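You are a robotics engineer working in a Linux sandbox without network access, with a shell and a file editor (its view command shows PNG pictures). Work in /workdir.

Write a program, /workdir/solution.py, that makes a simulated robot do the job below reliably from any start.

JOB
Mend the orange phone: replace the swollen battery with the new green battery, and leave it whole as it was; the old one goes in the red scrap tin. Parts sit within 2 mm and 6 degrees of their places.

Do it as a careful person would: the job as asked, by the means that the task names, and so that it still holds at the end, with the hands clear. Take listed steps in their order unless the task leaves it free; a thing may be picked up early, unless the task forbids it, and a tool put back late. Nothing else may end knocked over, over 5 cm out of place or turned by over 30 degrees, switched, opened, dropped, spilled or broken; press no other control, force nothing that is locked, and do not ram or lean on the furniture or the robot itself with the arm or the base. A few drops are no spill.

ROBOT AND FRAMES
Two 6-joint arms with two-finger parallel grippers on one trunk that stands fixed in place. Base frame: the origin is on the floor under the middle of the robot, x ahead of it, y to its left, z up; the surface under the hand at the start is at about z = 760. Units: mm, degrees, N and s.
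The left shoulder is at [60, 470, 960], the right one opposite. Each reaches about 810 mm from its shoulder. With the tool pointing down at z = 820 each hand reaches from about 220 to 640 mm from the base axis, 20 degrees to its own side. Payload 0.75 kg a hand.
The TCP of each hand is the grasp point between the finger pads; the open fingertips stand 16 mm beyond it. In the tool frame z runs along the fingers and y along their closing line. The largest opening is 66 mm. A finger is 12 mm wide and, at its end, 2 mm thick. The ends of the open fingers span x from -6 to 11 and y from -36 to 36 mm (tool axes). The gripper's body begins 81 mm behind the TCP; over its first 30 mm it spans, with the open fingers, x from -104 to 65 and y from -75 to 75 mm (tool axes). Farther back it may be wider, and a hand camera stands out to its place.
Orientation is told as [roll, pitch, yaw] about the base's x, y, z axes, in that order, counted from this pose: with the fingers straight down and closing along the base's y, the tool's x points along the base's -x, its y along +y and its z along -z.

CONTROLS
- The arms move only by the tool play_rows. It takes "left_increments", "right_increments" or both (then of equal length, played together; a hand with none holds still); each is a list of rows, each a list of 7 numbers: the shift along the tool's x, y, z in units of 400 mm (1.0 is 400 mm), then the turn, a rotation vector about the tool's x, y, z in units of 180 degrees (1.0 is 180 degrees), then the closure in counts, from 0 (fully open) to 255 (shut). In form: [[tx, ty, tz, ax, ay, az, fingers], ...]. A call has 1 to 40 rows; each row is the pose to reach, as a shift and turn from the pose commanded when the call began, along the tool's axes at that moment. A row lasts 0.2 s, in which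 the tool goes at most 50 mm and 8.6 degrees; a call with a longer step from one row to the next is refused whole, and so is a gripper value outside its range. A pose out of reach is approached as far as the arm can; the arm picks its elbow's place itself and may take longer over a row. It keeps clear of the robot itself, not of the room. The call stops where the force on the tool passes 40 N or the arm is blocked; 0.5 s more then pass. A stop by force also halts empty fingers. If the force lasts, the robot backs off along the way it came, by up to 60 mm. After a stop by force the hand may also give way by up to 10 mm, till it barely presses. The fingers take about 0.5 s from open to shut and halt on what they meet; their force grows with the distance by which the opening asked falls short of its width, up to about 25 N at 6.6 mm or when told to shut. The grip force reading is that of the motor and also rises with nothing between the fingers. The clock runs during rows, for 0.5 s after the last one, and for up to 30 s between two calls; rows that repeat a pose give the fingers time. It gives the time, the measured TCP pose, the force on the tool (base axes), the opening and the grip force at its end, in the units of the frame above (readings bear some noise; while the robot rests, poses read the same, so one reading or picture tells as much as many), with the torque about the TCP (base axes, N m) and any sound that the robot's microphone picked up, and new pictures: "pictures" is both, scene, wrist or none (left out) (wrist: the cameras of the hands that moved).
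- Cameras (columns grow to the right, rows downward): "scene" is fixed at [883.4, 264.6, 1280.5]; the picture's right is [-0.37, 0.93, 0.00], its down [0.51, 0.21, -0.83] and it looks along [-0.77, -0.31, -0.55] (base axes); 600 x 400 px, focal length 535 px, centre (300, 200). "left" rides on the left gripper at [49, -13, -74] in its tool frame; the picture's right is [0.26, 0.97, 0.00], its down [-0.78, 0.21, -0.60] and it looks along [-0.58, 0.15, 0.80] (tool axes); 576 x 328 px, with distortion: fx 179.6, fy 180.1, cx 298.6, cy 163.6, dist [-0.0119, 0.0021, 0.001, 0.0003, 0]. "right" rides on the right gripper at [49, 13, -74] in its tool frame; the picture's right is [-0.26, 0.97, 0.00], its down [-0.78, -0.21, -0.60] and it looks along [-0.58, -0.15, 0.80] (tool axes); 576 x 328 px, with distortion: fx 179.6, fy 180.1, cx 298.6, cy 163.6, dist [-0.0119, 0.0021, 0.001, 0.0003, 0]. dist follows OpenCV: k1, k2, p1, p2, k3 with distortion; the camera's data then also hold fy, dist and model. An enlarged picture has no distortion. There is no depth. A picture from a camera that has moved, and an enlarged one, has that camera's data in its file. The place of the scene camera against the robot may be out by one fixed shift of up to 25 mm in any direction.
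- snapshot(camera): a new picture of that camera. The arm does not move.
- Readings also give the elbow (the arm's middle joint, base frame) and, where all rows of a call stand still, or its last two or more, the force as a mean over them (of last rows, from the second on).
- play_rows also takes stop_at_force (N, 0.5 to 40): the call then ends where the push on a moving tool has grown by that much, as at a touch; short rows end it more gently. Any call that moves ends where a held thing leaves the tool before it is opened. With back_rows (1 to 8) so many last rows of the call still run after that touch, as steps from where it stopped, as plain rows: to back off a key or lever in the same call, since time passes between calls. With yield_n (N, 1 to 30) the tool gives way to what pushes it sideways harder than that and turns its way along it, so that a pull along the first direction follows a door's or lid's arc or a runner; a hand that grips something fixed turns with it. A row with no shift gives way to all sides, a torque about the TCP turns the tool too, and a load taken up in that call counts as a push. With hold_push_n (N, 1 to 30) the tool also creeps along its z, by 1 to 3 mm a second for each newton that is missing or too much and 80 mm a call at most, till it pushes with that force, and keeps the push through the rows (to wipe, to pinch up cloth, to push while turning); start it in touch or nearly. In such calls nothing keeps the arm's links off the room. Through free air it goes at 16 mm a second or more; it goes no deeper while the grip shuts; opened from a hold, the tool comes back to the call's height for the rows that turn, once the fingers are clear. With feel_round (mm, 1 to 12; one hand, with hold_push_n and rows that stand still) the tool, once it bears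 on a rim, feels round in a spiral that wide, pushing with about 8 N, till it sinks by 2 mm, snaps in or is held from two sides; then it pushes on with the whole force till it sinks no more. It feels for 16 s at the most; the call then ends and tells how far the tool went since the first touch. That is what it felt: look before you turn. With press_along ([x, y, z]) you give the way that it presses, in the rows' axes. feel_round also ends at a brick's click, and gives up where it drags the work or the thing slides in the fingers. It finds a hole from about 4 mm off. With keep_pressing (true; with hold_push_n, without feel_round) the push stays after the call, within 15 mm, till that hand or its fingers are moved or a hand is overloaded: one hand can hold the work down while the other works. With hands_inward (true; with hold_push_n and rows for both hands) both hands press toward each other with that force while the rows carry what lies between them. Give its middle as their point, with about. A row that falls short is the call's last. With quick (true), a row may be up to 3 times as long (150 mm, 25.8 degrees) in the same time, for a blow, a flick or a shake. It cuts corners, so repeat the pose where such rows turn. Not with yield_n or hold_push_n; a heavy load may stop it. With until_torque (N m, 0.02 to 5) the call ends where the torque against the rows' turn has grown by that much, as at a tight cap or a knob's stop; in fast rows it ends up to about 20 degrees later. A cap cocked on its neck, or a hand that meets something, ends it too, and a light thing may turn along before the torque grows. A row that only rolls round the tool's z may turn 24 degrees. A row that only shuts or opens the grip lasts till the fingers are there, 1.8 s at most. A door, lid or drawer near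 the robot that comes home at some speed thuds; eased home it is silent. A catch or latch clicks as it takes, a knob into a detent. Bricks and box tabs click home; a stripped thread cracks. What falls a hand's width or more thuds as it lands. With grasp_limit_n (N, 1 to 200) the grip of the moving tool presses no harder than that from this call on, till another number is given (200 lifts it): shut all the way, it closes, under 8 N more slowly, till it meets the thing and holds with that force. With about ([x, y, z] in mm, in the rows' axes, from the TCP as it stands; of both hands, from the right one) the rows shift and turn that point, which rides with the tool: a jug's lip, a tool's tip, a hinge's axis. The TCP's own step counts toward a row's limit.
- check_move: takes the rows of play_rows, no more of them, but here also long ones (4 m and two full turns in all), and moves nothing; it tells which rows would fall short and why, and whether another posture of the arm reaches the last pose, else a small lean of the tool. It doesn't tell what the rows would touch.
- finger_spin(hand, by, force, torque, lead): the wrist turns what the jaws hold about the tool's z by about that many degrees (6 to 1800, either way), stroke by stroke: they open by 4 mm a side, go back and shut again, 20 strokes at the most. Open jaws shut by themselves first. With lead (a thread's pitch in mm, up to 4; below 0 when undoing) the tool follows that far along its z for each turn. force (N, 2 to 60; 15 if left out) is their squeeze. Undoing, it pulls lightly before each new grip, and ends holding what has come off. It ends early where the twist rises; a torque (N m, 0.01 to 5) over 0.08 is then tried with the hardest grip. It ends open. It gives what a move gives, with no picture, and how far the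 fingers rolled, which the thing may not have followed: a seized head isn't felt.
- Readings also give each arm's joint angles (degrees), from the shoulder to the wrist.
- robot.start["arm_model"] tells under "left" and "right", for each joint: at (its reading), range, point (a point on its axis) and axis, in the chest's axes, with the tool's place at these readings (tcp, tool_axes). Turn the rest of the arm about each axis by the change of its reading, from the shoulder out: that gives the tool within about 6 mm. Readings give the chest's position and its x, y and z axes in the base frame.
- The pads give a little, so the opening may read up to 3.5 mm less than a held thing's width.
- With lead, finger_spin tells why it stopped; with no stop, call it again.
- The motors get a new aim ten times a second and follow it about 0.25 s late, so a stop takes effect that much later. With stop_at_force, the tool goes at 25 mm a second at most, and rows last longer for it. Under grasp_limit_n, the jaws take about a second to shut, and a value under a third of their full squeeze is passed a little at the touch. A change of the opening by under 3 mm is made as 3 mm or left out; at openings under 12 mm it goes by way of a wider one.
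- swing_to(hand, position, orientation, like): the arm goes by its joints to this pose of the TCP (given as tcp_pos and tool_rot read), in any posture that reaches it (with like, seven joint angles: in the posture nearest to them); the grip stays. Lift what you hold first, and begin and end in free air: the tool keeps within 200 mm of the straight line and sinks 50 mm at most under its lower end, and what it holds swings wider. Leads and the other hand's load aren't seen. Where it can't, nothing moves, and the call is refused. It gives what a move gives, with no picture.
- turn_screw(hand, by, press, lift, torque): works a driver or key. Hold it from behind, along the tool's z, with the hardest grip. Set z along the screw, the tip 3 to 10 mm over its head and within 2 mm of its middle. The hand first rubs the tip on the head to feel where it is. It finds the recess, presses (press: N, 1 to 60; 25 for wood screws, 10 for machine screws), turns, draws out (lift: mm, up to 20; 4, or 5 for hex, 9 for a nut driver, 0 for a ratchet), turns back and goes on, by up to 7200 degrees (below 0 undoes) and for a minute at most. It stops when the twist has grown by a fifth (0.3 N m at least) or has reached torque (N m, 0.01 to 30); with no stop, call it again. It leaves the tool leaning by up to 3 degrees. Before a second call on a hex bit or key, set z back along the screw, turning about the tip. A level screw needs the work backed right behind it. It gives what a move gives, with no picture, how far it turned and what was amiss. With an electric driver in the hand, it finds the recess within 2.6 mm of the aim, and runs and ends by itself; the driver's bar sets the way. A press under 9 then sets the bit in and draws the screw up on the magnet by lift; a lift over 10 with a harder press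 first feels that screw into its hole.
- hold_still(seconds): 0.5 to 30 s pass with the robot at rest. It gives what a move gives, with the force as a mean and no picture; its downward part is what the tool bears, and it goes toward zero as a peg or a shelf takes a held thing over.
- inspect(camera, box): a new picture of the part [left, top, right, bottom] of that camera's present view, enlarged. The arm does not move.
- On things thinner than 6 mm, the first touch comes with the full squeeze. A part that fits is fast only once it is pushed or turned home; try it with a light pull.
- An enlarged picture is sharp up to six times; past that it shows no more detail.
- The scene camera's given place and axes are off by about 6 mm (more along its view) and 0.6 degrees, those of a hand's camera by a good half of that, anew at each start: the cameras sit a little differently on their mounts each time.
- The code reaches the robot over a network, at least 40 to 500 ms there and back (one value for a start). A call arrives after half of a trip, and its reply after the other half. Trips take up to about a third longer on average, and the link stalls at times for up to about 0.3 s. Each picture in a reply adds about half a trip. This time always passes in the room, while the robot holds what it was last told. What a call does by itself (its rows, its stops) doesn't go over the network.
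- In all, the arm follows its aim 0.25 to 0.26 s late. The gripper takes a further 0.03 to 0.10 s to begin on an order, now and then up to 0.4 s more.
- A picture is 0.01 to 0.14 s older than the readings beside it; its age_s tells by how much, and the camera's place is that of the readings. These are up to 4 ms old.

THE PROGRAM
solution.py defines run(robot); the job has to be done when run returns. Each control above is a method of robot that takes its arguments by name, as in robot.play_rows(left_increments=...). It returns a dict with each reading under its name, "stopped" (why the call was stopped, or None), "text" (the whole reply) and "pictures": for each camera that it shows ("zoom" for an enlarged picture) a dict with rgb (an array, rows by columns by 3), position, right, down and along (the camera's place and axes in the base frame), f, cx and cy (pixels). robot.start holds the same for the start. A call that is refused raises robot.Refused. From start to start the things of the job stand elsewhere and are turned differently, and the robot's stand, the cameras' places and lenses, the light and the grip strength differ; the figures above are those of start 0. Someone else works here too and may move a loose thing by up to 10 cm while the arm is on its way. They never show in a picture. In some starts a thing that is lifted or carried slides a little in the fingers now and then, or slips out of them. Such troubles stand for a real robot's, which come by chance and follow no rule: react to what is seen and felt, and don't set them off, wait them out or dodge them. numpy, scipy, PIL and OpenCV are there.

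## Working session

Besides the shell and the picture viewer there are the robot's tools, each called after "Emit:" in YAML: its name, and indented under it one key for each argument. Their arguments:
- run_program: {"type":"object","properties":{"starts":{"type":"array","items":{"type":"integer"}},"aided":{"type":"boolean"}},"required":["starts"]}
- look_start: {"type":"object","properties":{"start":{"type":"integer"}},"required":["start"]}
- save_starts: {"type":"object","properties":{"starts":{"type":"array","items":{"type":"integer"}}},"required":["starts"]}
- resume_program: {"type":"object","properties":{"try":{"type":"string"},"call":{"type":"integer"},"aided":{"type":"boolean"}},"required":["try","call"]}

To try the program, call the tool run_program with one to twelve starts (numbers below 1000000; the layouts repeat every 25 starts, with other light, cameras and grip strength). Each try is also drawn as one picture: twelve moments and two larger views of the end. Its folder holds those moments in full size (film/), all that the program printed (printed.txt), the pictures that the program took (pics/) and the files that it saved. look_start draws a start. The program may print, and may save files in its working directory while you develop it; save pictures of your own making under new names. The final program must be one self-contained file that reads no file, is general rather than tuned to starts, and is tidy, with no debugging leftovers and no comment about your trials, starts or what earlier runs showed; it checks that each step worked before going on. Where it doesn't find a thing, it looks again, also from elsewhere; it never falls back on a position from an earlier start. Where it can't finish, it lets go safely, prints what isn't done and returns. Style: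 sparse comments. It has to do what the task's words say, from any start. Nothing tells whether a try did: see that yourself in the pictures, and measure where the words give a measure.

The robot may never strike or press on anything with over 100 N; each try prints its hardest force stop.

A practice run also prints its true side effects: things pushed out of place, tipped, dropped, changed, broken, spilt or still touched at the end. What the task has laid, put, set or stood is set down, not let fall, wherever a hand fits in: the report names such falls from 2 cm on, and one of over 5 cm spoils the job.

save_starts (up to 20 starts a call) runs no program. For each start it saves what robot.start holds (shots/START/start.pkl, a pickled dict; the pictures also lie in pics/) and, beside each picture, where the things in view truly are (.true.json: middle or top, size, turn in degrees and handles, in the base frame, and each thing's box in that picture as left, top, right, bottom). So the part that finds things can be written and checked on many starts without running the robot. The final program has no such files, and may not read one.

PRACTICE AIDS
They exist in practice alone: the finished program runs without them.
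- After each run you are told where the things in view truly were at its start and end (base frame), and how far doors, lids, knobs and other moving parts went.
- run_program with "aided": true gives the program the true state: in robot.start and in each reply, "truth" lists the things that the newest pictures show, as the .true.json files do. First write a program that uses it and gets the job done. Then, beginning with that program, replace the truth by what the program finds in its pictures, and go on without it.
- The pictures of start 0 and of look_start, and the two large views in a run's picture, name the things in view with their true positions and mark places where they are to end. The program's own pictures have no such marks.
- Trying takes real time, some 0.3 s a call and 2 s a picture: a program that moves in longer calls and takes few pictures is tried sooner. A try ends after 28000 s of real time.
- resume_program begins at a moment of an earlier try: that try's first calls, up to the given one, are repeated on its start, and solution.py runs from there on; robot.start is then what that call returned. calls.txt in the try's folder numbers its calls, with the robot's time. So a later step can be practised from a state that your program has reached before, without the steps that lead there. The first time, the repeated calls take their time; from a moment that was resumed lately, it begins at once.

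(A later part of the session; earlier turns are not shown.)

```bash
cd /workdir && cat $(ls -d runs/*start240 | tail -1)/log.txt | cut -c1-1200
```

```text
left parked: lag [ 1.6  1.8 -0.5  0.4  0.1  0.1] goal [-0.   1.4  4.1 -0.3 -0.6  0.1] aim-q [ 0.3 -0.3  0.2  0.3 -0.2  0.1]
   swung [ 45.6 0.4 105.9 0. 73.8 45.6] [ 54.9 62. 1.9 0.1 121.5 54.9] time_s: 5.9 left_tcp_pos: [304.2, 281.3, 980.0] left_tool_rot: [-0.3, -0.6, 0.1] left_ft_force: [2.8, -1.8, 1.7] left_torque: [0.03, 0.13, 0.01] left_opening: 66.0 left_finger_force: 0.2 left_joint angles: [37.8, -7.7, 0.0, 114.2, -0.1, 72.8, 37.8] left_elbow: [74.8, 457.9, 1265.1] right_tcp_pos: [372.7, -25.5, 981.0] right_tool_rot: [-4.4, 3.2, -0.1] right_ft_force: [2.9, 1.3, 0.8] right_torque: [0.06, -0.03, 0.0] right_opening: 66.0 right_finger_force: 0.2 right_joint angles: [54.9, 62.0, 0.0, 2.0, 0.1, 121.5, 54.8] right_elbow: [229.1, -230.9, 1048.0] chest position: [0.1, 0.0, 959.9] chest axes: [[1.0, 0.0, 0.0], [0.0, 1.0, 0.0], [0.0, 0.0, 1.0]]
   swung [ 45.6 0.4 105.9 0. 73.8 45.6] [ 54.9 62. 1.9 0.1 121.5 54.9] time_s: 6.7 left_tcp_pos: [304.2, 281.3, 980.0] left_tool_rot: [-0.3, -0.6, 0.1] left_ft_force: [2.2, -1.1, 0.9] left_torque: [0.06, 0.08, -0.02] left_opening: 66.0 left_finger_force: 0.1 left_joint angles: [37.8, -7.7, 0.0, 114.2, -0.1, 72.8, 37.8] left_elbow: [74.8, 457.9, 1265.1] right_tcp_pos: [372.7, -25.5, 981.0] right_tool_rot: [-4.4, 3.2, -0.1] right_ft_force: [1.5, 2.5, -0.3] right_torque: [0.1, -0.07, -0.01] right_opening: 66.0 right_finger_force: 0.1 right_joint angles: [54.9, 62.0, 0.0, 2.0, 0.1, 121.5, 54.8] right_elbow: [229.1, -230.9, 1048.0] chest position: [0.1, 0.0, 959.9] chest axes: [[1.0, 0.0, 0.0], [0.0, 1.0, 0.0], [0.0, 0.0, 1.0]]
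   swung [ 45.6 0.4 105.9 0. 73.8 45.6] [ 54.9 62. 1.9 0.1 121.5 54.9] time_s: 7.5 left_tcp_pos: [304.2, 281.3, 980.0] left_tool_rot: [-0.3, -0.6, 0.1] left_ft_force: [2.8, -2.5, 1.2] left_torque: [0.05, 0.05, -0.01] left_opening: 66.0 left_finger_force: 0.1 left_joint angles: [37.8, -7.7, 0.0, 114.2, -0.1, 72.8, 37.8] left_elbow: [74.8, 457.9, 1265.1] right_tcp_pos: [372.7, -25.5, 981.0] right_tool_rot: [-4.4, 3.2, -0.1] right_ft_force: [2.2, 2.7, 0.5] right_torque: [0.09, -0.05, -0.01] right_opening: 66.0 right_finger_force: 0.1 right_joint angles: [54.9, 62.0, 0.0, 2.0, 0.1, 121.5, 54.8] right_elbow: [229.1, -230.9, 1048.0] chest position: [0.1, 0.0, 959.9] chest axes: [[1.0, 0.0, 0.0], [0.0, 1.0, 0.0], [0.0, 0.0, 1.0]]
#5 t13.9 right at [375.1 -50.5 987.7] lag [0. 0. 0.] F [2.7 2.4 1.4] q [ 52.6  60.1   1.3   0.4 125.5  52.8] aim [0. 0. 0. 0. 0. 0.] open 66.0 ['stopped in row 26 (right hand): the arm was blocked; the commanded pose is now the measured one']
Trouble: stopped in row 26 (right hand): the arm was blocked; the commanded pose is now the measured one
   at call 5 [('left', array([299.9, 281.2, 964. ]), 66.0, array([0.3, 0.5, 0.9])), ('right', array([375.1, -50.5, 987.7]), 66.0, array([2.7, 2.4, 1.4]))]
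   truth: phone [348, 165, 767] y15 t0 | new [305, 15, 779] y-22 t0 | door [334, 161, 772] y15 t0
left parked: lag [0. 0. 0. 0. 0. 0.] goal [-0.1  1.2  4.  -0.3 -0.6  0.1] aim-q [0. 0. 0. 0. 0. 0.]
   swung [ 45.6 0.4 105.9 0. 73.8 45.6] [ 48.2 57.6 2.2 0.3 126.5 48.6] time_s: 16.8 left_tcp_pos: [304.2, 281.3, 980.0] left_tool_rot: [-0.3, -0.6, 0.1] left_ft_force: [0.0, -0.8, 0.1] left_torque: [0.01, 0.04, -0.03] left_opening: 66.0 left_finger_force: 0.1 left_joint angles: [37.8, -7.7, 0.0, 114.2, -0.1, 72.8, 37.8] left_elbow: [74.8, 457.9, 1265.1] right_tcp_pos: [408.2, -80.4, 1023.0] right_tool_rot: [-4.6, 4.3, -0.5] right_ft_force: [3.7, 3.4, 3.2] right_torque: [0.06, -0.04, -0.03] right_opening: 66.0 right_finger_force: 0.0 right_joint angles: [48.1, 57.7, 0.0, 1.9, 0.3, 126.6, 48.6] right_elbow: [250.0, -257.0, 1070.0] chest position: [0.1, 0.0, 959.9] chest axes: [[1.0, 0.0, 0.0], [0.0, 1.0, 0.0], [0.0, 0.0, 1.0]] stops so far: 1
   swung [ 45.6 0.4 105.9 0. 73.8 45.6] [ 48.2 57.6 2.2 0.3 126.5 48.6] time_s: 17.7 left_tcp_pos: [304.2, 281.3, 980.0] left_tool_rot: [-0.3, -0.6, 0.1] left_ft_force: [0.2, -0.7, -0.3] left_torque: [-0.01, 0.06, 0.0] left_opening: 66.0 left_finger_force: 0.0 left_joint angles: [37.8, -7.7, 0.0, 114.2, -0.1, 72.8, 37.8] left_elbow: [74.8, 457.9, 1265.1] right_tcp_pos: [408.2, -80.4, 1023.0] right_tool_rot: [-4.6, 4.3, -0.5] right_ft_force: [2.9, 4.6, 1.2] right_torque: [0.1, -0.05, -0.01] right_opening: 66.0 right_finger_force: 0.0 right_joint angles: [48.1, 57.7, 0.0, 1.9, 0.3, 126.6, 48.6] right_elbow: [250.0, -257.0, 1070.0] chest position: [0.1, 0.0, 959.9] chest axes: [[1.0, 0.0, 0.0], [0.0, 1.0, 0.0], [0.0, 0.0, 1.0]] stops so far: 1
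   swung [ 45.6 0.4 105.9 0. 73.8 45.6] [ 48.2 57.6 2.2 0.3 126.5 48.6] time_s: 18.5 left_tcp_pos: [304.2, 281.3, 980.0] left_tool_rot: [-0.3, -0.6, 0.1] left_ft_force: [0.0, 0.3, 0.5] left_torque: [0.02, 0.01, 0.03] left_opening: 66.0 left_finger_force: 0.1 left_joint angles: [37.8, -7.7, 0.0, 114.2, -0.1, 72.8, 37.8] left_elbow: [74.8, 457.9, 1265.1] right_tcp_pos: [408.2, -80.4, 1023.0] right_tool_rot: [-4.6, 4.3, -0.5] right_ft_force: [3.0, 3.8, 3.5] right_torque: [0.09, -0.04, 0.05] right_opening: 66.0 right_finger_force: 0.2 right_joint angles: [48.1, 57.7, 0.0, 1.9, 0.3, 126.6, 48.6] right_elbow: [250.0, -257.0, 1070.0] chest position: [0.1, 0.0, 959.9] chest axes: [[1.0, 0.0, 0.0], [0.0, 1.0, 0.0], [0.0, 0.0, 1.0]] stops so far: 1
#9 t24.9 right at [ 408.3  -87.7 1013. ] lag [0. 0. 0.] F [2.5 2.9 1.8] q [ 47.3  57.1   2.    0.2 126.6  47.7] aim [0. 0. 0. 0. 0. 0.] open 66.0 ['stopped in row 26 (right hand): the arm was blocked; the commanded pose is now the measured one']
Trouble: stopped in row 26 (right hand): the arm was blocked; the commanded pose is now the measured one
   at call 9 [('left', array([299.9, 281.2, 964. ]), 66.0, array([ 0. , -1.2,  0.6])), ('right', array([ 408.3,  -87.7, 1013. ]), 66.0, array([2.5, 2.9, 1.8]))]
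   truth: phone [348, 165, 767] y15 t0 | new [305, 15, 779] y-22 t0 | door [334, 161, 772] y15 t0
left parked: lag [0. 0. 0. 0. 0. 0.] goal [-0.1  1.2  4.  -0.3 -0.6  0.1] aim-q [0. 0. 0. 0. 0. 0.]
   swung [ 45.6 0.4 105.9 0. 73.8 45.6] [ 46.9 56.1 1.5 0.1 126.9 47.3] time_s: 27.8 left_tcp_pos: [304.2, 281.3, 980.0] left_tool_rot: [-0.3, -0.6, 0.1] left_ft_force: [0.6, -0.4, 0.5] left_torque: [0.02, 0.06, 0.01] left_opening: 66.0 left_finger_force: 0.1 left_joint angles: [37.8, -7.7, 0.0, 114.2, -0.1, 72.8, 37.8] left_elbow: [74.8, 457.9, 1265.1] right_tcp_pos: [415.0, -90.1, 1040.0] right_tool_rot: [-3.2, 3.0, -0.4] right_ft_force: [3.2, 3.7, 2.8] right_torque: [0.08, -0.07, -0.04] right_opening: 66.0 right_finger_force: 0.0 right_joint angles: [46.9, 55.8, 0.0, 2.0, 0.1, 126.6, 47.3] right_elbow: [252.1, -263.9, 1078.9] chest position: [0.1, 0.0, 959.9] chest axes: [[1.0, 0.0, 0.0], [0.0, 1.0, 0.0], [0.0, 0.0, 1.0]] stops so far: 2
   swung [ 45.6 0.4 105.9 0. 73.8 45.6] [ 46.9 56.1 1.5 0.1 126.9 47.3] time_s: 28.6 left_tcp_pos: [304.2, 281.3, 980.0] left_tool_rot: [-0.3, -0.6, 0.1] left_ft_force: [1.2, -0.4, 0.8] left_torque: [0.03, 0.0, 0.01] left_opening: 66.0 left_finger_force: 0.0 left_joint angles: [37.8, -7.7, 0.0, 114.2, -0.1, 72.8, 37.8] left_elbow: [74.8, 457.9, 1265.1] right_tcp_pos: [415.0, -90.1, 1040.0] right_tool_rot: [-3.2, 3.0, -0.4] right_ft_force: [2.6, 4.0, 2.8] right_torque: [0.11, -0.08, 0.03] right_opening: 66.0 right_finger_force: 0.1 right_joint angles: [46.9, 55.8, 0.0, 2.0, 0.1, 126.6, 47.3] right_elbow: [252.1, -263.9, 1078.9] chest position: [0.1, 0.0, 959.9] chest axes: [[1.0, 0.0, 0.0], [0.0, 1.0, 0.0], [0.0, 0.0, 1.0]] stops so far: 2
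   swung [ 45.6 0.4 105.9 0. 73.8 45.6] [ 46.9 56.1 1.5 0.1 126.9 47.3] time_s: 29.4 left_tcp_pos: [304.2, 281.3, 980.0] left_tool_rot: [-0.3, -0.6, 0.1] left_ft_force: [-0.1, -0.3, 0.7] left_torque: [0.02, 0.01, -0.04] left_opening: 66.0 left_finger_force: 0.0 left_joint angles: [37.8, -7.7, 0.0, 114.2, -0.1, 72.8, 37.8] left_elbow: [74.8, 457.9, 1265.1] right_tcp_pos: [415.0, -90.1, 1040.0] right_tool_rot: [-3.2, 3.0, -0.4] right_ft_force: [2.9, 3.1, 2.7] right_torque: [0.05, -0.07, -0.01] right_opening: 66.0 right_finger_force: 0.0 right_joint angles: [46.9, 55.8, 0.0, 2.0, 0.1, 126.6, 47.3] right_elbow: [252.1, -263.9, 1078.9] chest position: [0.1, 0.0, 959.9] chest axes: [[1.0, 0.0, 0.0], [0.0, 1.0, 0.0], [0.0, 0.0, 1.0]] stops so far: 2
#13 t35.8 right at [ 412.6  -93.8 1024.9] lag [0. 0. 0.] F [1.8 1.4 1.7] q [ 46.4  56.    1.5   0.3 126.9  46.5] aim [0. 0. 0. 0. 0. 0.] open 66.0 ['stopped in row 26 (right hand): the arm was blocked; the commanded pose is now the measured one']
Trouble: stopped in row 26 (right hand): the arm was blocked; the commanded pose is now the measured one
   at call 13 [('left', array([299.9, 281.2, 964. ]), 66.0, array([ 0.7, -0.8,  0.3])), ('right', array([ 412.6,  -93.8, 1024.9]), 66.0, array([1.8, 1.4, 1.7]))]
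   truth: phone [348, 165, 767] y15 t0 | new [305, 15, 779] y-22 t0 | door [334, 161, 772] y15 t0
left parked: lag [0. 0. 0. 0. 0. 0.] goal [-0.1  1.2  4.  -0.3 -0.6  0.1] aim-q [0. 0. 0. 0. 0. 0.]
   swung [ 45.6 0.4 105.9 0. 73.8 45.6] [ 46.4 55. 1.6 0.2 126.8 46.4] time_s: 38.6 left_tcp_pos: [304.2, 281.3, 980.0] left_tool_rot: [-0.3, -0.6, 0.1] left_ft_force: [0.3, -0.7, 0.3] left_torque: [0.04, 0.03, 0.0] left_opening: 66.0 left_finger_force: 0.1 left_joint angles: [37.8, -7.7, 0.0, 114.2, -0.1, 72.8, 37.8] left_elbow: [74.8, 457.9, 1265.1] right_tcp_pos: [417.2, -94.1, 1048.6] right_tool_rot: [-2.4, 2.5, 0.0] right_ft_force: [2.8, 3.2, 2.8] right_torque: [0.13, -0.05, 0.03] right_opening: 66.0 right_finger_force: 0.1 right_joint angles: [46.4, 54.9, 0.0, 2.0, 0.2, 126.6, 46.4] right_elbow: [253.0, -267.9, 1084.1] chest position: [0.1, 0.0, 959.9] chest axes: [[1.0, 0.0, 0.0], [0.0, 1.0, 0.0], [0.0, 0.0, 1.0]] stops so far: 3
   swung [ 45.6 0.4 105.9 0. 73.8 45.6] [ 46.4 55. 1.6 0.2 126.8 46.4] time_s: 39.5 left_tcp_pos: [304.2, 281.3, 980.0] left_tool_rot: [-0.3, -0.6, 0.1] left_ft_force: [0.4, 0.1, -0.1] left_torque: [0.01, 0.0, -0.04] left_opening: 66.0 left_finger_force: 0.0 left_joint angles: [37.8, -7.7, 0.0, 114.2, -0.1, 72.8, 37.8] left_elbow: [74.8, 457.9, 1265.1] right_tcp_pos: [417.2, -94.1, 1048.6] right_tool_rot: [-2.4, 2.5, 0.0] right_ft_force: [2.6, 3.9, 2.2] right_torque: [0.11, -0.04, 0.0] right_opening: 66.0 right_finger_force: 0.2 right_joint angles: [46.4, 54.9, 0.0, 2.0, 0.2, 126.6, 46.4] right_elbow: [253.0, -267.9, 1084.1] chest position: [0.1, 0.0, 959.9] chest axes: [[1.0, 0.0, 0.0], [0.0, 1.0, 0.0], [0.0, 0.0, 1.0]] stops so far: 3
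   swung [ 45.6 0.4 105.9 0. 73.8 45.6] [ 46.4 55. 1.6 0.2 126.8 46.4] time_s: 40.3 left_tcp_pos: [304.2, 281.3, 980.0] left_tool_rot: [-0.3, -0.6, 0.1] left_ft_force: [1.1, -0.7, -0.3] left_torque: [0.03, 0.03, 0.02] left_opening: 66.0 left_finger_force: 0.0 left_joint angles: [37.8, -7.7, 0.0, 114.2, -0.1, 72.8, 37.8] left_elbow: [74.8, 457.9, 1265.1] right_tcp_pos: [417.2, -94.1, 1048.6] right_tool_rot: [-2.4, 2.5, 0.0] right_ft_force: [2.6, 3.4, 3.6] right_torque: [0.08, -0.04, -0.02] right_opening: 66.0 right_finger_force: 0.0 right_joint angles: [46.4, 54.9, 0.0, 2.0, 0.2, 126.6, 46.4] right_elbow: [253.0, -267.9, 1084.1] chest position: [0.1, 0.0, 959.9] chest axes: [[1.0, 0.0, 0.0], [0.0, 1.0, 0.0], [0.0, 0.0, 1.0]] stops so far: 3
#17 t46.7 right at [ 414.   -96.5 1033.3] lag [0. 0. 0.] F [1.6 2.6 1.9] q [ 46.1  54.8   2.    0.3 126.6  46.1] aim [0. 0. 0. 0. 0. 0.] open 66.0 ['stopped in row 26 (right hand): the arm was blocked; the commanded pose is now the measured one']
Trouble: stopped in row 26 (right hand): the arm was blocked; the commanded pose is now the measured one
   at call 17 [('left', array([299.9, 281.2, 964. ]), 66.0, array([-0.5,  0.2,  0. ])), ('right', array([ 414. ,  -96.5, 1033.3]), 66.0, array([1.6, 2.6, 1.9]))]
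   truth: phone [348, 165, 767] y15 t0 | new [305, 15, 779] y-22 t0 | door [334, 161, 772] y15 t0
left parked: lag [0. 0. 0. 0. 0. 0.] goal [-0.1  1.2  4.  -0.3 -0.6  0.1] aim-q [0. 0. 0. 0. 0. 0.]
   swung [ 45.6 0.4 105.9 0. 73.8 45.6] [ 46.1 53.9 2.3 0.3 126.5 46. ] time_s: 49.6 left_tcp_pos: [304.2, 281.3, 980.0] left_tool_rot: [-0.3, -0.6, 0.1] left_ft_force: [0.5, -0.2, 1.2] left_torque: [0.02, 0.04, 0.02] left_opening: 66.0 left_finger_force: 0.2 left_joint angles: [37.8, -7.7, 0.0, 114.2, -0.1, 72.8, 37.8] left_elbow: [74.8, 457.9, 1265.1] right_tcp_pos: [418.2, -96.7, 1056.1] right_tool_rot: [-1.8, 2.0, 0.2] right_ft_force: [3.0, 2.5, 2.7] right_torque: [0.06, -0.08, 0.02] right_opening: 66.0 right_finger_force: 0.0 right_joint angles: [46.1, 53.7, 0.0, 2.7, 0.3, 126.3, 46.0] right_elbow: [252.3, -269.9, 1089.9] chest position: [0.1, 0.0, 959.9] chest axes: [[1.0, 0.0, 0.0], [0.0, 1.0, 0.0], [0.0, 0.0, 1.0]] stops so far: 4
   swung [ 45.6 0.4 105.9 0. 73.8 45.6] [ 46.1 53.9 2.3 0.3 126.5 46. ] time_s: 50.4 left_tcp_pos: [304.2, 281.3, 980.0] left_tool_rot: [-0.3, -0.6, 0.1] left_ft_force: [0.8, -0.1, -0.4] left_torque: [0.02, 0.03, -0.01] left_opening: 66.0 left_finger_force: 0.0 left_joint angles: [37.8, -7.7, 0.0, 114.2, -0.1, 72.8, 37.8] left_elbow: [74.8, 457.9, 1265.1] right_tcp_pos: [418.2, -96.7, 1056.1] right_tool_rot: [-1.8, 2.0, 0.2] right_ft_force: [1.8, 3.0, 4.3] right_torque: [0.1, -0.09, 0.0] right_opening: 66.0 right_finger_force: 0.1 right_joint angles: [46.1, 53.7, 0.0, 2.7, 0.3, 126.3, 46.0] right_elbow: [252.3, -269.9, 1089.9] chest position: [0.1, 0.0, 959.9] chest axes: [[1.0, 0.0, 0.0], [0.0, 1.0, 0.0], [0.0, 0.0, 1.0]] stops so far: 4
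   swung [ 45.6 0.4 105.9 0. 73.8 45.6] [ 46.1 53.9 2.3 0.3 126.5 46. ] time_s: 51.2 left_tcp_pos: [304.2, 281.3, 980.0] left_tool_rot: [-0.3, -0.6, 0.1] left_ft_force: [0.0, -0.6, -0.3] left_torque: [0.01, 0.05, -0.01] left_opening: 66.0 left_finger_force: 0.0 left_joint angles: [37.8, -7.7, 0.0, 114.2, -0.1, 72.8, 37.8] left_elbow: [74.8, 457.9, 1265.1] right_tcp_pos: [418.2, -96.7, 1056.1] right_tool_rot: [-1.8, 2.0, 0.2] right_ft_force: [3.3, 3.0, 3.2] right_torque: [0.09, -0.02, 0.0] right_opening: 66.0 right_finger_force: 0.0 right_joint angles: [46.1, 53.7, 0.0, 2.7, 0.3, 126.3, 46.0] right_elbow: [252.3, -269.9, 1089.9] chest position: [0.1, 0.0, 959.9] chest axes: [[1.0, 0.0, 0.0], [0.0, 1.0, 0.0], [0.0, 0.0, 1.0]] stops so far: 4
#21 t57.6 right at [ 414.   -99.2 1044.5] lag [0. 0. 0.] F [1.3 2.4 2.1] q [ 45.9  53.6   1.9   0.3 126.7  45.8] aim [0. 0. 0. 0. 0. 0.] open 66.0 ['stopped in row 26 (right hand): the arm was blocked; the commanded pose is now the measured one']
Trouble: stopped in row 26 (right hand): the arm was blocked; the commanded pose is now the measured one
   at call 21 [('left', array([299.9, 281.2, 964. ]), 66.0, array([ 0.7,  0. , -1.1])), ('right', array([ 414. ,  -99.2, 1044.5]), 66.0, array([1.3, 2.4, 2.1]))]
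   truth: phone [348, 165, 767] y15 t0 | new [305, 15, 779] y-22 t0 | door [334, 161, 772] y15 t0
left parked: lag [0. 0. 0. 0. 0. 0.] goal [-0.1  1.2  4.  -0.3 -0.6  0.1] aim-q [0. 0. 0. 0. 0. 0.]
   swung [ 45.6 0.4 105.9 0. 73.8 45.6] [ 45.9 53. 2.1 0.3 126.6 45.7] time_s: 62.8 left_tcp_pos: [304.2, 281.3, 980.0] left_tool_rot: [-0.3, -0.6, 0.1] left_ft_force: [0.2, -0.2, -0.1] left_torque: [0.05, 0.01, 0.01] left_opening: 66.0 left_finger_force: 0.1 left_joint angles: [37.8, -7.7, 0.0, 114.2, -0.1, 72.8, 37.8] left_elbow: [74.8, 457.9, 1265.1] right_tcp_pos: [418.6, -99.3, 1065.0] right_tool_rot: [-1.0, 1.3, 0.3] right_ft_force: [1.9, 2.2, 3.2] right_torque: [0.05, -0.1, 0.0] right_opening: 66.0 right_finger_force: 0.0 right_joint angles: [45.9, 52.9, 0.0, 2.2, 0.3, 126.5, 45.8] right_elbow: [252.0, -272.0, 1092.8] chest position: [0.1, 0.0, 959.9] chest axes: [[1.0, 0.0, 0.0], [0.0, 1.0, 0.0], [0.0, 0.0, 1.0]] stops so far: 5
< truncated lines 43-65 >
...  -0.3 -0.6  0.1] aim-q [0. 0. 0. 0. 0. 0.]
   swung [ 45.6 0.4 105.9 0. 73.8 45.6] [ 45.6 53.7 1.9 0.5 126.7 45.7] time_s: 95.5 left_tcp_pos: [304.2, 281.3, 980.0] left_tool_rot: [-0.3, -0.6, 0.1] left_ft_force: [1.2, 0.6, 0.0] left_torque: [-0.04, 0.02, 0.0] left_opening: 66.0 left_finger_force: 0.0 left_joint angles: [37.8, -7.7, 0.0, 114.2, -0.1, 72.8, 37.8] left_elbow: [74.8, 457.9, 1265.1] right_tcp_pos: [420.5, -99.7, 1059.7] right_tool_rot: [-1.3, 1.8, 0.2] right_ft_force: [3.1, 2.8, 3.5] right_torque: [0.07, -0.1, 0.0] right_opening: 66.0 right_finger_force: 0.1 right_joint angles: [45.6, 53.6, 0.0, 2.0, 0.5, 126.6, 45.7] right_elbow: [253.9, -272.1, 1089.9] chest position: [0.1, 0.0, 959.9] chest axes: [[1.0, 0.0, 0.0], [0.0, 1.0, 0.0], [0.0, 0.0, 1.0]] stops so far: 8
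   swung [ 45.6 0.4 105.9 0. 73.8 45.6] [ 45.6 53.7 1.9 0.5 126.7 45.7] time_s: 96.4 left_tcp_pos: [304.2, 281.3, 980.0] left_tool_rot: [-0.3, -0.6, 0.1] left_ft_force: [1.4, -1.0, 0.1] left_torque: [0.0, 0.0, -0.01] left_opening: 66.0 left_finger_force: 0.1 left_joint angles: [37.8, -7.7, 0.0, 114.2, -0.1, 72.8, 37.8] left_elbow: [74.8, 457.9, 1265.1] right_tcp_pos: [420.5, -99.7, 1059.7] right_tool_rot: [-1.3, 1.8, 0.2] right_ft_force: [3.1, 3.5, 2.9] right_torque: [0.11, -0.1, 0.03] right_opening: 66.0 right_finger_force: 0.0 right_joint angles: [45.6, 53.6, 0.0, 2.0, 0.5, 126.6, 45.7] right_elbow: [253.9, -272.1, 1089.9] chest position: [0.1, 0.0, 959.9] chest axes: [[1.0, 0.0, 0.0], [0.0, 1.0, 0.0], [0.0, 0.0, 1.0]] stops so far: 8
   swung [ 45.6 0.4 105.9 0. 73.8 45.6] [ 45.6 53.7 1.9 0.5 126.7 45.7] time_s: 97.2 left_tcp_pos: [304.2, 281.3, 980.0] left_tool_rot: [-0.3, -0.6, 0.1] left_ft_force: [0.8, -0.7, -0.2] left_torque: [-0.02, 0.04, -0.01] left_opening: 66.0 left_finger_force: 0.0 left_joint angles: [37.8, -7.7, 0.0, 114.2, -0.1, 72.8, 37.8] left_elbow: [74.8, 457.9, 1265.1] right_tcp_pos: [420.5, -99.7, 1059.7] right_tool_rot: [-1.3, 1.8, 0.2] right_ft_force: [3.0, 2.7, 3.2] right_torque: [0.03, -0.09, 0.02] right_opening: 66.0 right_finger_force: 0.1 right_joint angles: [45.6, 53.6, 0.0, 2.0, 0.5, 126.6, 45.7] right_elbow: [253.9, -272.1, 1089.9] chest position: [0.1, 0.0, 959.9] chest axes: [[1.0, 0.0, 0.0], [0.0, 1.0, 0.0], [0.0, 0.0, 1.0]] stops so far: 8
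#38 t103.6 right at [ 415.3 -100.  1044.2] lag [0. 0. 0.] F [3.  2.1 2.1] q [ 45.6  53.8   1.6   0.6 126.8  45.7] aim [0. 0. 0. 0. 0. 0.] open 66.0 ['stopped in row 26 (right hand): the arm was blocked; the commanded pose is now the measured one']
Trouble: stopped in row 26 (right hand): the arm was blocked; the commanded pose is now the measured one
   at call 38 [('left', array([299.9, 281.2, 964. ]), 66.0, array([0.3, 0.6, 0.4])), ('right', array([ 415.3, -100. , 1044.2]), 66.0, array([3. , 2.1, 2.1]))]
   truth: phone [348, 165, 767] y15 t0 | new [305, 15, 779] y-22 t0 | door [334, 161, 772] y15 t0
left parked: lag [0. 0. 0. 0. 0. 0.] goal [-0.1  1.2  4.  -0.3 -0.6  0.1] aim-q [0. 0. 0. 0. 0. 0.]
   swung [ 45.6 0.4 105.9 0. 73.8 45.6] [ 45.6 53.2 1.8 0.6 126.7 45.7] time_s: 106.5 left_tcp_pos: [304.2, 281.3, 980.0] left_tool_rot: [-0.3, -0.6, 0.1] left_ft_force: [0.3, -0.2, 0.0] left_torque: [-0.01, 0.02, -0.03] left_opening: 66.0 left_finger_force: 0.1 left_joint angles: [37.8, -7.7, 0.0, 114.2, -0.1, 72.8, 37.8] left_elbow: [74.8, 457.9, 1265.1] right_tcp_pos: [419.7, -100.3, 1064.3] right_tool_rot: [-0.9, 1.5, 0.2] right_ft_force: [3.5, 3.2, 2.6] right_torque: [0.06, -0.11, -0.04] right_opening: 66.0 right_finger_force: 0.0 right_joint angles: [45.6, 53.1, 0.0, 2.0, 0.6, 126.6, 45.7] right_elbow: [253.0, -272.9, 1092.0] chest position: [0.1, 0.0, 959.9] chest axes: [[1.0, 0.0, 0.0], [0.0, 1.0, 0.0], [0.0, 0.0, 1.0]] stops so far: 9
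   swung [ 45.6 0.4 105.9 0. 73.8 45.6] [ 45.6 53.2 1.8 0.6 126.7 45.7] time_s: 107.3 left_tcp_pos: [304.2, 281.3, 980.0] left_tool_rot: [-0.3, -0.6, 0.1] left_ft_force: [-0.3, 0.5, 0.4] left_torque: [0.02, 0.06, 0.0] left_opening: 66.0 left_finger_force: 0.0 left_joint angles: [37.8, -7.7, 0.0, 114.2, -0.1, 72.8, 37.8] left_elbow: [74.8, 457.9, 1265.1] right_tcp_pos: [419.7, -100.3, 1064.3] right_tool_rot: [-0.9, 1.5, 0.2] right_ft_force: [2.6, 3.0, 3.5] right_torque: [0.06, -0.05, 0.0] right_opening: 66.0 right_finger_force: 0.0 right_joint angles: [45.6, 53.1, 0.0, 2.0, 0.6, 126.6, 45.7] right_elbow: [253.0, -272.9, 1092.0] chest position: [0.1, 0.0, 959.9] chest axes: [[1.0, 0.0, 0.0], [0.0, 1.0, 0.0], [0.0, 0.0, 1.0]] stops so far: 9
   swung [ 45.6 0.4 105.9 0. 73.8 45.6] [ 45.6 53.2 1.8 0.6 126.7 45.7] time_s: 108.2 left_tcp_pos: [304.2, 281.3, 980.0] left_tool_rot: [-0.3, -0.6, 0.1] left_ft_force: [-0.1, 0.3, 0.0] left_torque: [0.03, 0.05, -0.02] left_opening: 66.0 left_finger_force: 0.1 left_joint angles: [37.8, -7.7, 0.0, 114.2, -0.1, 72.8, 37.8] left_elbow: [74.8, 457.9, 1265.1] right_tcp_pos: [419.7, -100.3, 1064.3] right_tool_rot: [-0.9, 1.5, 0.2] right_ft_force: [3.0, 2.0, 3.1] right_torque: [0.08, -0.07, -0.04] right_opening: 66.0 right_finger_force: 0.0 right_joint angles: [45.6, 53.1, 0.0, 2.0, 0.6, 126.6, 45.7] right_elbow: [253.0, -272.9, 1092.0] chest position: [0.1, 0.0, 959.9] chest axes: [[1.0, 0.0, 0.0], [0.0, 1.0, 0.0], [0.0, 0.0, 1.0]] stops so far: 9
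#42 t114.6 right at [ 414.6 -100.4 1048.6] lag [0. 0. 0.] F [2.3 2.2 1.4] q [ 45.6  53.1   1.9   0.8 126.7  45.7] aim [0. 0. 0. 0. 0. 0.] open 66.0 ['stopped in row 26 (right hand): the arm was blocked; the commanded pose is now the measured one']
Trouble: stopped in row 26 (right hand): the arm was blocked; the commanded pose is now the measured one
   at call 42 [('left', array([299.9, 281.2, 964. ]), 66.0, array([-0.4, -0.8, -0.1])), ('right', array([ 414.6, -100.4, 1048.6]), 66.0, array([2.3, 2.2, 1.4]))]
   truth: phone [348, 165, 767] y15 t0 | new [305, 15, 779] y-22 t0 | door [334, 161, 772] y15 t0
left parked: lag [0. 0. 0. 0. 0. 0.] goal [-0.1  1.2  4.  -0.3 -0.6  0.1] aim-q [0. 0. 0. 0. 0. 0.]
   swung [ 45.6 0.4 105.9 0. 73.8 45.6] [ 45.6 52.6 2. 0.8 126.6 45.7] time_s: 119.7 left_tcp_pos: [304.2, 281.3, 980.0] left_tool_rot: [-0.3, -0.6, 0.1] left_ft_force: [-0.8, -0.7, 0.6] left_torque: [0.03, 0.04, -0.03] left_opening: 66.0 left_finger_force: 0.1 left_joint angles: [37.8, -7.7, 0.0, 114.2, -0.1, 72.8, 37.8] left_elbow: [74.8, 457.9, 1265.1] right_tcp_pos: [418.9, -100.7, 1068.4] right_tool_rot: [-0.5, 1.3, 0.3] right_ft_force: [2.4, 2.9, 2.3] right_torque: [0.04, -0.09, -0.02] right_opening: 66.0 right_finger_force: 0.0 right_joint angles: [45.6, 52.7, 0.0, 2.0, 0.7, 126.6, 45.7] right_elbow: [252.1, -274.1, 1095.1] chest position: [0.1, 0.0, 959.9] chest axes: [[1.0, 0.0, 0.0], [0.0, 1.0, 0.0], [0.0, 0.0, 1.0]] stops so far: 10
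   swung [ 45.6 0.4 105.9 0. 73.8 45.6] [ 45.6 52.6 2. 0.8 126.6 45.7] time_s: 120.6 left_tcp_pos: [304.2, 281.3, 980.0] left_tool_rot: [-0.3, -0.6, 0.1] left_ft_force: [0.3, -0.9, 0.2] left_torque: [-0.02, 0.03, -0.04] left_opening: 66.0 left_finger_force: 0.0 left_joint angles: [37.8, -7.7, 0.0, 114.2, -0.1, 72.8, 37.8] left_elbow: [74.8, 457.9, 1265.1] right_tcp_pos: [418.9, -100.7, 1068.4] right_tool_rot: [-0.5, 1.3, 0.3] right_ft_force: [2.9, 3.4, 3.5] right_torque: [0.07, -0.1, -0.03] right_opening: 66.0 right_finger_force: 0.0 right_joint angles: [45.6, 52.7, 0.0, 2.0, 0.7, 126.6, 45.7] right_elbow: [252.1, -274.1, 1095.1] chest position: [0.1, 0.0, 959.9] chest axes: [[1.0, 0.0, 0.0], [0.0, 1.0, 0.0], [0.0, 0.0, 1.0]] stops so far: 10
   swung [ 45.6 0.4 105.9 0. 73.8 45.6] [ 45.6 52.6 2. 0.8 126.6 45.7] time_s: 121.4 left_tcp_pos: [304.2, 281.3, 980.0] left_tool_rot: [-0.3, -0.6, 0.1] left_ft_force: [0.3, -0.2, -0.1] left_torque: [0.01, 0.03, -0.01] left_opening: 66.0 left_finger_force: 0.1 left_joint angles: [37.8, -7.7, 0.0, 114.2, -0.1, 72.8, 37.8] left_elbow: [74.8, 457.9, 1265.1] right_tcp_pos: [418.9, -100.7, 1068.4] right_tool_rot: [-0.5, 1.3, 0.3] right_ft_force: [4.0, 2.9, 2.8] right_torque: [0.06, -0.11, -0.04] right_opening: 66.0 right_finger_force: 0.0 right_joint angles: [45.6, 52.7, 0.0, 2.0, 0.7, 126.6, 45.7] right_elbow: [252.1, -274.1, 1095.1] chest position: [0.1, 0.0, 959.9] chest axes: [[1.0, 0.0, 0.0], [0.0, 1.0, 0.0], [0.0, 0.0, 1.0]] stops so far: 10
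#47 t127.8 right at [ 414.1 -101.  1052.7] lag [0. 0. 0.] F [2.7 2.5 1.8] q [ 45.6  52.8   1.6   0.7 126.8  45.7] aim [0. 0. 0. 0. 0. 0.] open 66.0 ['stopped in row 26 (right hand): the arm was blocked; the commanded pose is now the measured one']
Trouble: stopped in row 26 (right hand): the arm was blocked; the commanded pose is now the measured one
   at call 47 [('left', array([299.9, 281.2, 964. ]), 66.0, array([ 0.1, -0.6,  0.3])), ('right', array([ 414.1, -101. , 1052.7]), 66.0, array([2.7, 2.5, 1.8]))]
   truth: phone [348, 165, 767] y15 t0 | new [305, 15, 779] y-22 t0 | door [334, 161, 772] y15 t0
left parked: lag [0. 0. 0. 0. 0. 0.] goal [-0.1  1.2  4.  -0.3 -0.6  0.1] aim-q [0. 0. 0. 0. 0. 0.]
   swung [ 45.6 0.4 105.9 0. 73.8 45.6] [ 45.6 55.1 1.8 0.4 126.7 45.6] time_s: 130.7 left_tcp_pos: [304.2, 281.3, 980.0] left_tool_rot: [-0.3, -0.6, 0.1] left_ft_force: [0.4, -0.2, 0.1] left_torque: [0.03, 0.03, 0.02] left_opening: 66.0 left_finger_force: 0.0 left_joint angles: [37.8, -7.7, 0.0, 114.2, -0.1, 72.8, 37.8] left_elbow: [74.8, 457.9, 1265.1] right_tcp_pos: [422.1, -98.2, 1047.5] right_tool_rot: [-2.3, 2.7, 0.2] right_ft_force: [2.3, 2.2, 2.3] right_torque: [0.07, -0.03, 0.02] right_opening: 66.0 right_finger_force: 0.1 right_joint angles: [45.6, 55.0, 0.0, 2.1, 0.5, 126.6, 45.6] right_elbow: [256.1, -270.0, 1082.8] chest position: [0.1, 0.0, 959.9] chest axes: [[1.0, 0.0, 0.0], [0.0, 1.0, 0.0], [0.0, 0.0, 1.0]] stops so far: 11
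   swung [ 45.6 0.4 105.9 0. 73.8 45.6] [ 45.6 55.1 1.8 0.4 126.7 45.6] time_s: 131.5 left_tcp_pos: [304.2, 281.3, 980.0] left_tool_rot: [-0.3, -0.6, 0.1] left_ft_force: [0.8, -0.2, 0.3] left_torque: [0.02, -0.01, -0.02] left_opening: 66.0 left_finger_force: 0.0 left_joint angles: [37.8, -7.7, 0.0, 114.2, -0.1, 72.8, 37.8] left_elbow: [74.8, 457.9, 1265.1] right_tcp_pos: [422.1, -98.2, 1047.5] right_tool_rot: [-2.3, 2.7, 0.2] right_ft_force: [2.3, 1.8, 2.9] right_torque: [0.1, -0.06, 0.02] right_opening: 66.0 right_finger_force: 0.0 right_joint angles: [45.6, 55.0, 0.0, 2.1, 0.5, 126.6, 45.6] right_elbow: [256.1, -270.0, 1082.8] chest position: [0.1, 0.0, 959.9] chest axes: [[1.0, 0.0, 0.0], [0.0, 1.0, 0.0], [0.0, 0.0, 1.0]] stops so far: 11
   swung [ 45.6 0.4 105.9 0. 73.8 45.6] [ 45.6 55.1 1.8 0.4 126.7 45.6] time_s: 132.4 left_tcp_pos: [304.2, 281.3, 980.0] left_tool_rot: [-0.3, -0.6, 0.1] left_ft_force: [0.8, 0.3, 0.2] left_torque: [-0.02, 0.03, -0.06] left_opening: 66.0 left_finger_force: 0.0 left_joint angles: [37.8, -7.7, 0.0, 114.2, -0.1, 72.8, 37.8] left_elbow: [74.8, 457.9, 1265.1] right_tcp_pos: [422.1, -98.2, 1047.5] right_tool_rot: [-2.3, 2.7, 0.2] right_ft_force: [3.1, 2.5, 2.8] right_torque: [0.09, -0.06, 0.0] right_opening: 66.0 right_finger_force: 0.0 right_joint angles: [45.6, 55.0, 0.0, 2.1, 0.5, 126.6, 45.6] right_elbow: [256.1, -270.0, 1082.8] chest position: [0.1, 0.0, 959.9] chest axes: [[1.0, 0.0, 0.0], [0.0, 1.0, 0.0], [0.0, 0.0, 1.0]] stops so far: 11
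#51 t138.7 right at [ 417.3  -99.5 1032.8] lag [0. 0. 0.] F [1.2 2.4 2. ] q [ 45.6  54.7   2.2   0.2 126.5  45.6] aim [0. 0. 0. 0. 0. 0.] open 66.0 ['stopped in row 26 (right hand): the arm was blocked; the commanded pose is now the measured one']
Trouble: stopped in row 26 (right hand): the arm was blocked; the commanded pose is now the measured one
   at call 51 [('left', array([299.9, 281.2, 964. ]), 66.0, array([ 0.4, -0.9,  0.8])), ('right', array([ 417.3,  -99.5, 1032.8]), 66.0, array([1.2, 2.4, 2. ]))]
   truth: phone [348, 165, 767] y15 t0 | new [305, 15, 779] y-22 t0 | door [334, 161, 772] y15 t0
left parked: lag [0. 0. 0. 0. 0. 0.] goal [-0.1  1.2  4.  -0.3 -0.6  0.1] aim-q [0. 0. 0. 0. 0. 0.]
   swung [ 45.6 0.4 105.9 0. 73.8 45.6] [ 45.7 1.8 105.7 0.1 74.1 45.4] time_s: 141.6 left_tcp_pos: [304.2, 281.3, 980.0] left_tool_rot: [-0.3, -0.6, 0.1] left_ft_force: [0.4, -0.3, 0.6] left_torque: [0.02, 0.0, 0.02] left_opening: 66.0 left_finger_force: 0.0 left_joint angles: [37.8, -7.7, 0.0, 114.2, -0.1, 72.8, 37.8] left_elbow: [74.8, 457.9, 1265.1] right_tcp_pos: [304.1, -219.7, 968.0] right_tool_rot: [-1.1, 1.2, 0.2] right_ft_force: [1.9, 3.4, 0.8] right_torque: [-0.09, 0.07, 0.0] right_opening: 66.0 right_finger_force: 0.1 right_joint angles: [45.6, 1.9, 0.0, 105.6, 0.1, 74.2, 45.3] right_elbow: [109.0, -420.0, 1258.1] chest position: [0.1, 0.0, 959.9] chest axes: [[1.0, 0.0, 0.0], [0.0, 1.0, 0.0], [0.0, 0.0, 1.0]] stops so far: 12
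right parked: lag [-0.7 -0.  -7.9 -1.1  1.2  0.2] goal [-0.7 -0.  -7.9 -1.1  1.2  0.2] aim-q [-0.  -1.4  0.2 -0.1 -0.3  0.2]
left parked: lag [0. 0. 0. 0. 0. 0.] goal [-0.1  1.2  4.  -0.3 -0.6  0.1] aim-q [0. 0. 0. 0. 0. 0.]
right parked: lag [-0.7 -0.  -7.9 -1.1  1.2  0.2] goal [-0.7 -0.  -7.9 -1.1  1.2  0.2] aim-q [-0.  -1.4  0.2 -0.1 -0.3  0.2]
   left calibration [ 1.7 2.1 -2.4 0.1 -0.2 -0.2] 1.0
left parked: lag [ 0.5 -2.1 -2.4  0.2  0.2 -0.1] goal [-1.1 -0.6  4.1 -0.6 -0.5 -0. ] aim-q [-0.2 -0.7  0.2 -0.   0.2 -0.1]
   right calibration [ 1.8 1.1 -0.3 0.1 0.2 0.1] 1.0
right parked: lag [-0.4  2.  -8.2 -0.7  0.9 -0. ] goal [-0.9 -0.6 -0.7 -0.1  0.1  0. ] aim-q [-0.2 -1.4  0.1 -0.1  0.2 -0.2]
   #62 left wide phone at [343.5 161.7 762.4 -1.6 2.1 19.5] tip [-5.4 29.9 60.9 2. -2. -4.3] [[0.82, 0.82]]
   #63 left zoom phone at [343. 161.8 762.6 -3.1 2.9 19.4] tip [-5.7 28. 61.4 3.6 -2.6 -4.3] 0.95
   left skew [ 3.9 -1.7 -0.1] lift -1.23
left parked: lag [ 1.6 -0.6 -4.   0.5  0.2  0.1] goal [ 0.9  0.2  3.6 -0.3 -0.8  0.1] aim-q [-0.1 -0.8  0.1  0.3  0.3 -0.3]
   #65 scene phone MOVED to [329.5 189.5 760. 0. 0. 15.2] from [344.7 165.9 760. 0. 0. 19.4] 0
   shift [ 15.2 -23.6 0. ]
   #66 scene phone MOVED to [344.7 165.9 760. 0. 0. 15.2] from [329.5 189.5 760. 0. 0. 15.2] 0
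   #66 scene new MOVED to [301.4 12.8 776. 0. 0. -22. ] from [286.3 36.3 776. 0. 0. -21.8] 0
   #66 scene tin MOVED to [386.9 312.9 760. 0. 0. -88.9] from [371.7 336.5 760. 0. 0. -88.9] 0
left parked: lag [ 1.6 -0.6 -4.   0.5  0.2  0.1] goal [ 0.9  0.2  3.6 -0.3 -0.8  0.1] aim-q [-0.1 -0.8  0.1  0.3  0.3 -0.3]
right parked: lag [-0.4  2.  -8.2 -0.7  0.9 -0. ] goal [-0.9 -0.6 -0.7 -0.1  0.1  0. ] aim-q [-0.2 -1.4  0.1 -0.1  0.2 -0.2]
```

```bash
cd /workdir && ls && wc -l src/*.py && cat final.sh mk.sh && cat src/x19.py && grep -n "swing\|STRAIGHT_ELBOW\|EASY" src/*.py
```

```text
__pycache__
dev
final.sh
final_a.py
final_b.py
final_c.py
final_d.py
log.txt
mk.sh
pics
runs
shots
solution.py
src
src_v037
src_v042
src_v043
src_v045
src_v046
src_v052
src_v056
src_v058
src_v071
src_v075
src_v079
src_v084
start0
   321 src/arm.py
   103 src/bench.py
   122 src/dev.py
    87 src/geo.py
   574 src/job.py
   223 src/plan.py
   336 src/see.py
    66 src/x1.py
    36 src/x10.py
    42 src/x11.py
    18 src/x12.py
    31 src/x13.py
    31 src/x14.py
    17 src/x15.py
    15 src/x16.py
    17 src/x17.py
    22 src/x18.py
    11 src/x19.py
    32 src/x2.py
    44 src/x3.py
    33 src/x4.py
    29 src/x5.py
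    20 src/x6.py
    11 src/x7.py
    34 src/x8.py
    13 src/x9.py
    45 src/xh.py
  2333 total
cat src/geo.py src/see.py src/arm.py src/bench.py src/plan.py src/job.py | grep -v '#DEV$' | python3 -c "
import sys,re
t=sys.stdin.read()
t=re.sub(r'\n{4,}','\n\n\n',t)
t=re.sub(r'([^\n])\n\n(class |def |[A-Z_]+ = )',r'\1\n\n\n\2',t) if 0 else t
open('solution.py','w').write(t)"
python3 -m py_compile solution.py && python3 dev/names.py solution.py; wc solution.py
cat src/geo.py src/see.py src/arm.py src/bench.py src/plan.py src/dev.py src/job.py $(for a in "$@"; do echo src/$a.py; done) > solution.py
python3 -m py_compile solution.py


def run(robot):
    robot = Counted(robot)
    job = Job(robot)
    park = job.park
    def parked(hand):
        park(hand)
        print(hand.side, 'parked: lag', np.round(error(hand.reading, hand.command), 1), 'goal', np.round(error(hand.T, job.site.parking(hand, job.scene.place[:3, 3])), 1), 'aim-q', np.round(hand.aim - hand.q, 2))
    job.park = parked
    job.attempt(job.get_ready)
src/arm.py:8:EASY = np.array([50, 30, 80, 0, 70, 0])
src/arm.py:9:STRAIGHT_ELBOW = 18
src/arm.py:31:        s.zeros = s.posture(s.fk(EASY))
src/arm.py:32:        s.signs = np.sign((s.posture(s.fk(EASY + 2)) - s.zeros + 180) % 360 - 180)
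src/arm.py:64:        return None if angles is None else (EASY + s.signs * (angles - s.zeros) + 180) % 360 - 180
src/arm.py:203:        """Goes along straight lines, higher where a load would swing down, and leads each joint by its friction's lag."""
src/arm.py:224:    def swing(s, goal):
src/arm.py:230:        reply = s.rig.call('swing_to', hand=s.side, position=tcp[:3, 3].tolist(), orientation=turn.tolist(), like=like.tolist())
src/job.py:154:            if hand.q[2] < STRAIGHT_ELBOW and hand.T[2, 3] > BENCH + 90:
src/job.py:155:                hand.swing(goal)
```

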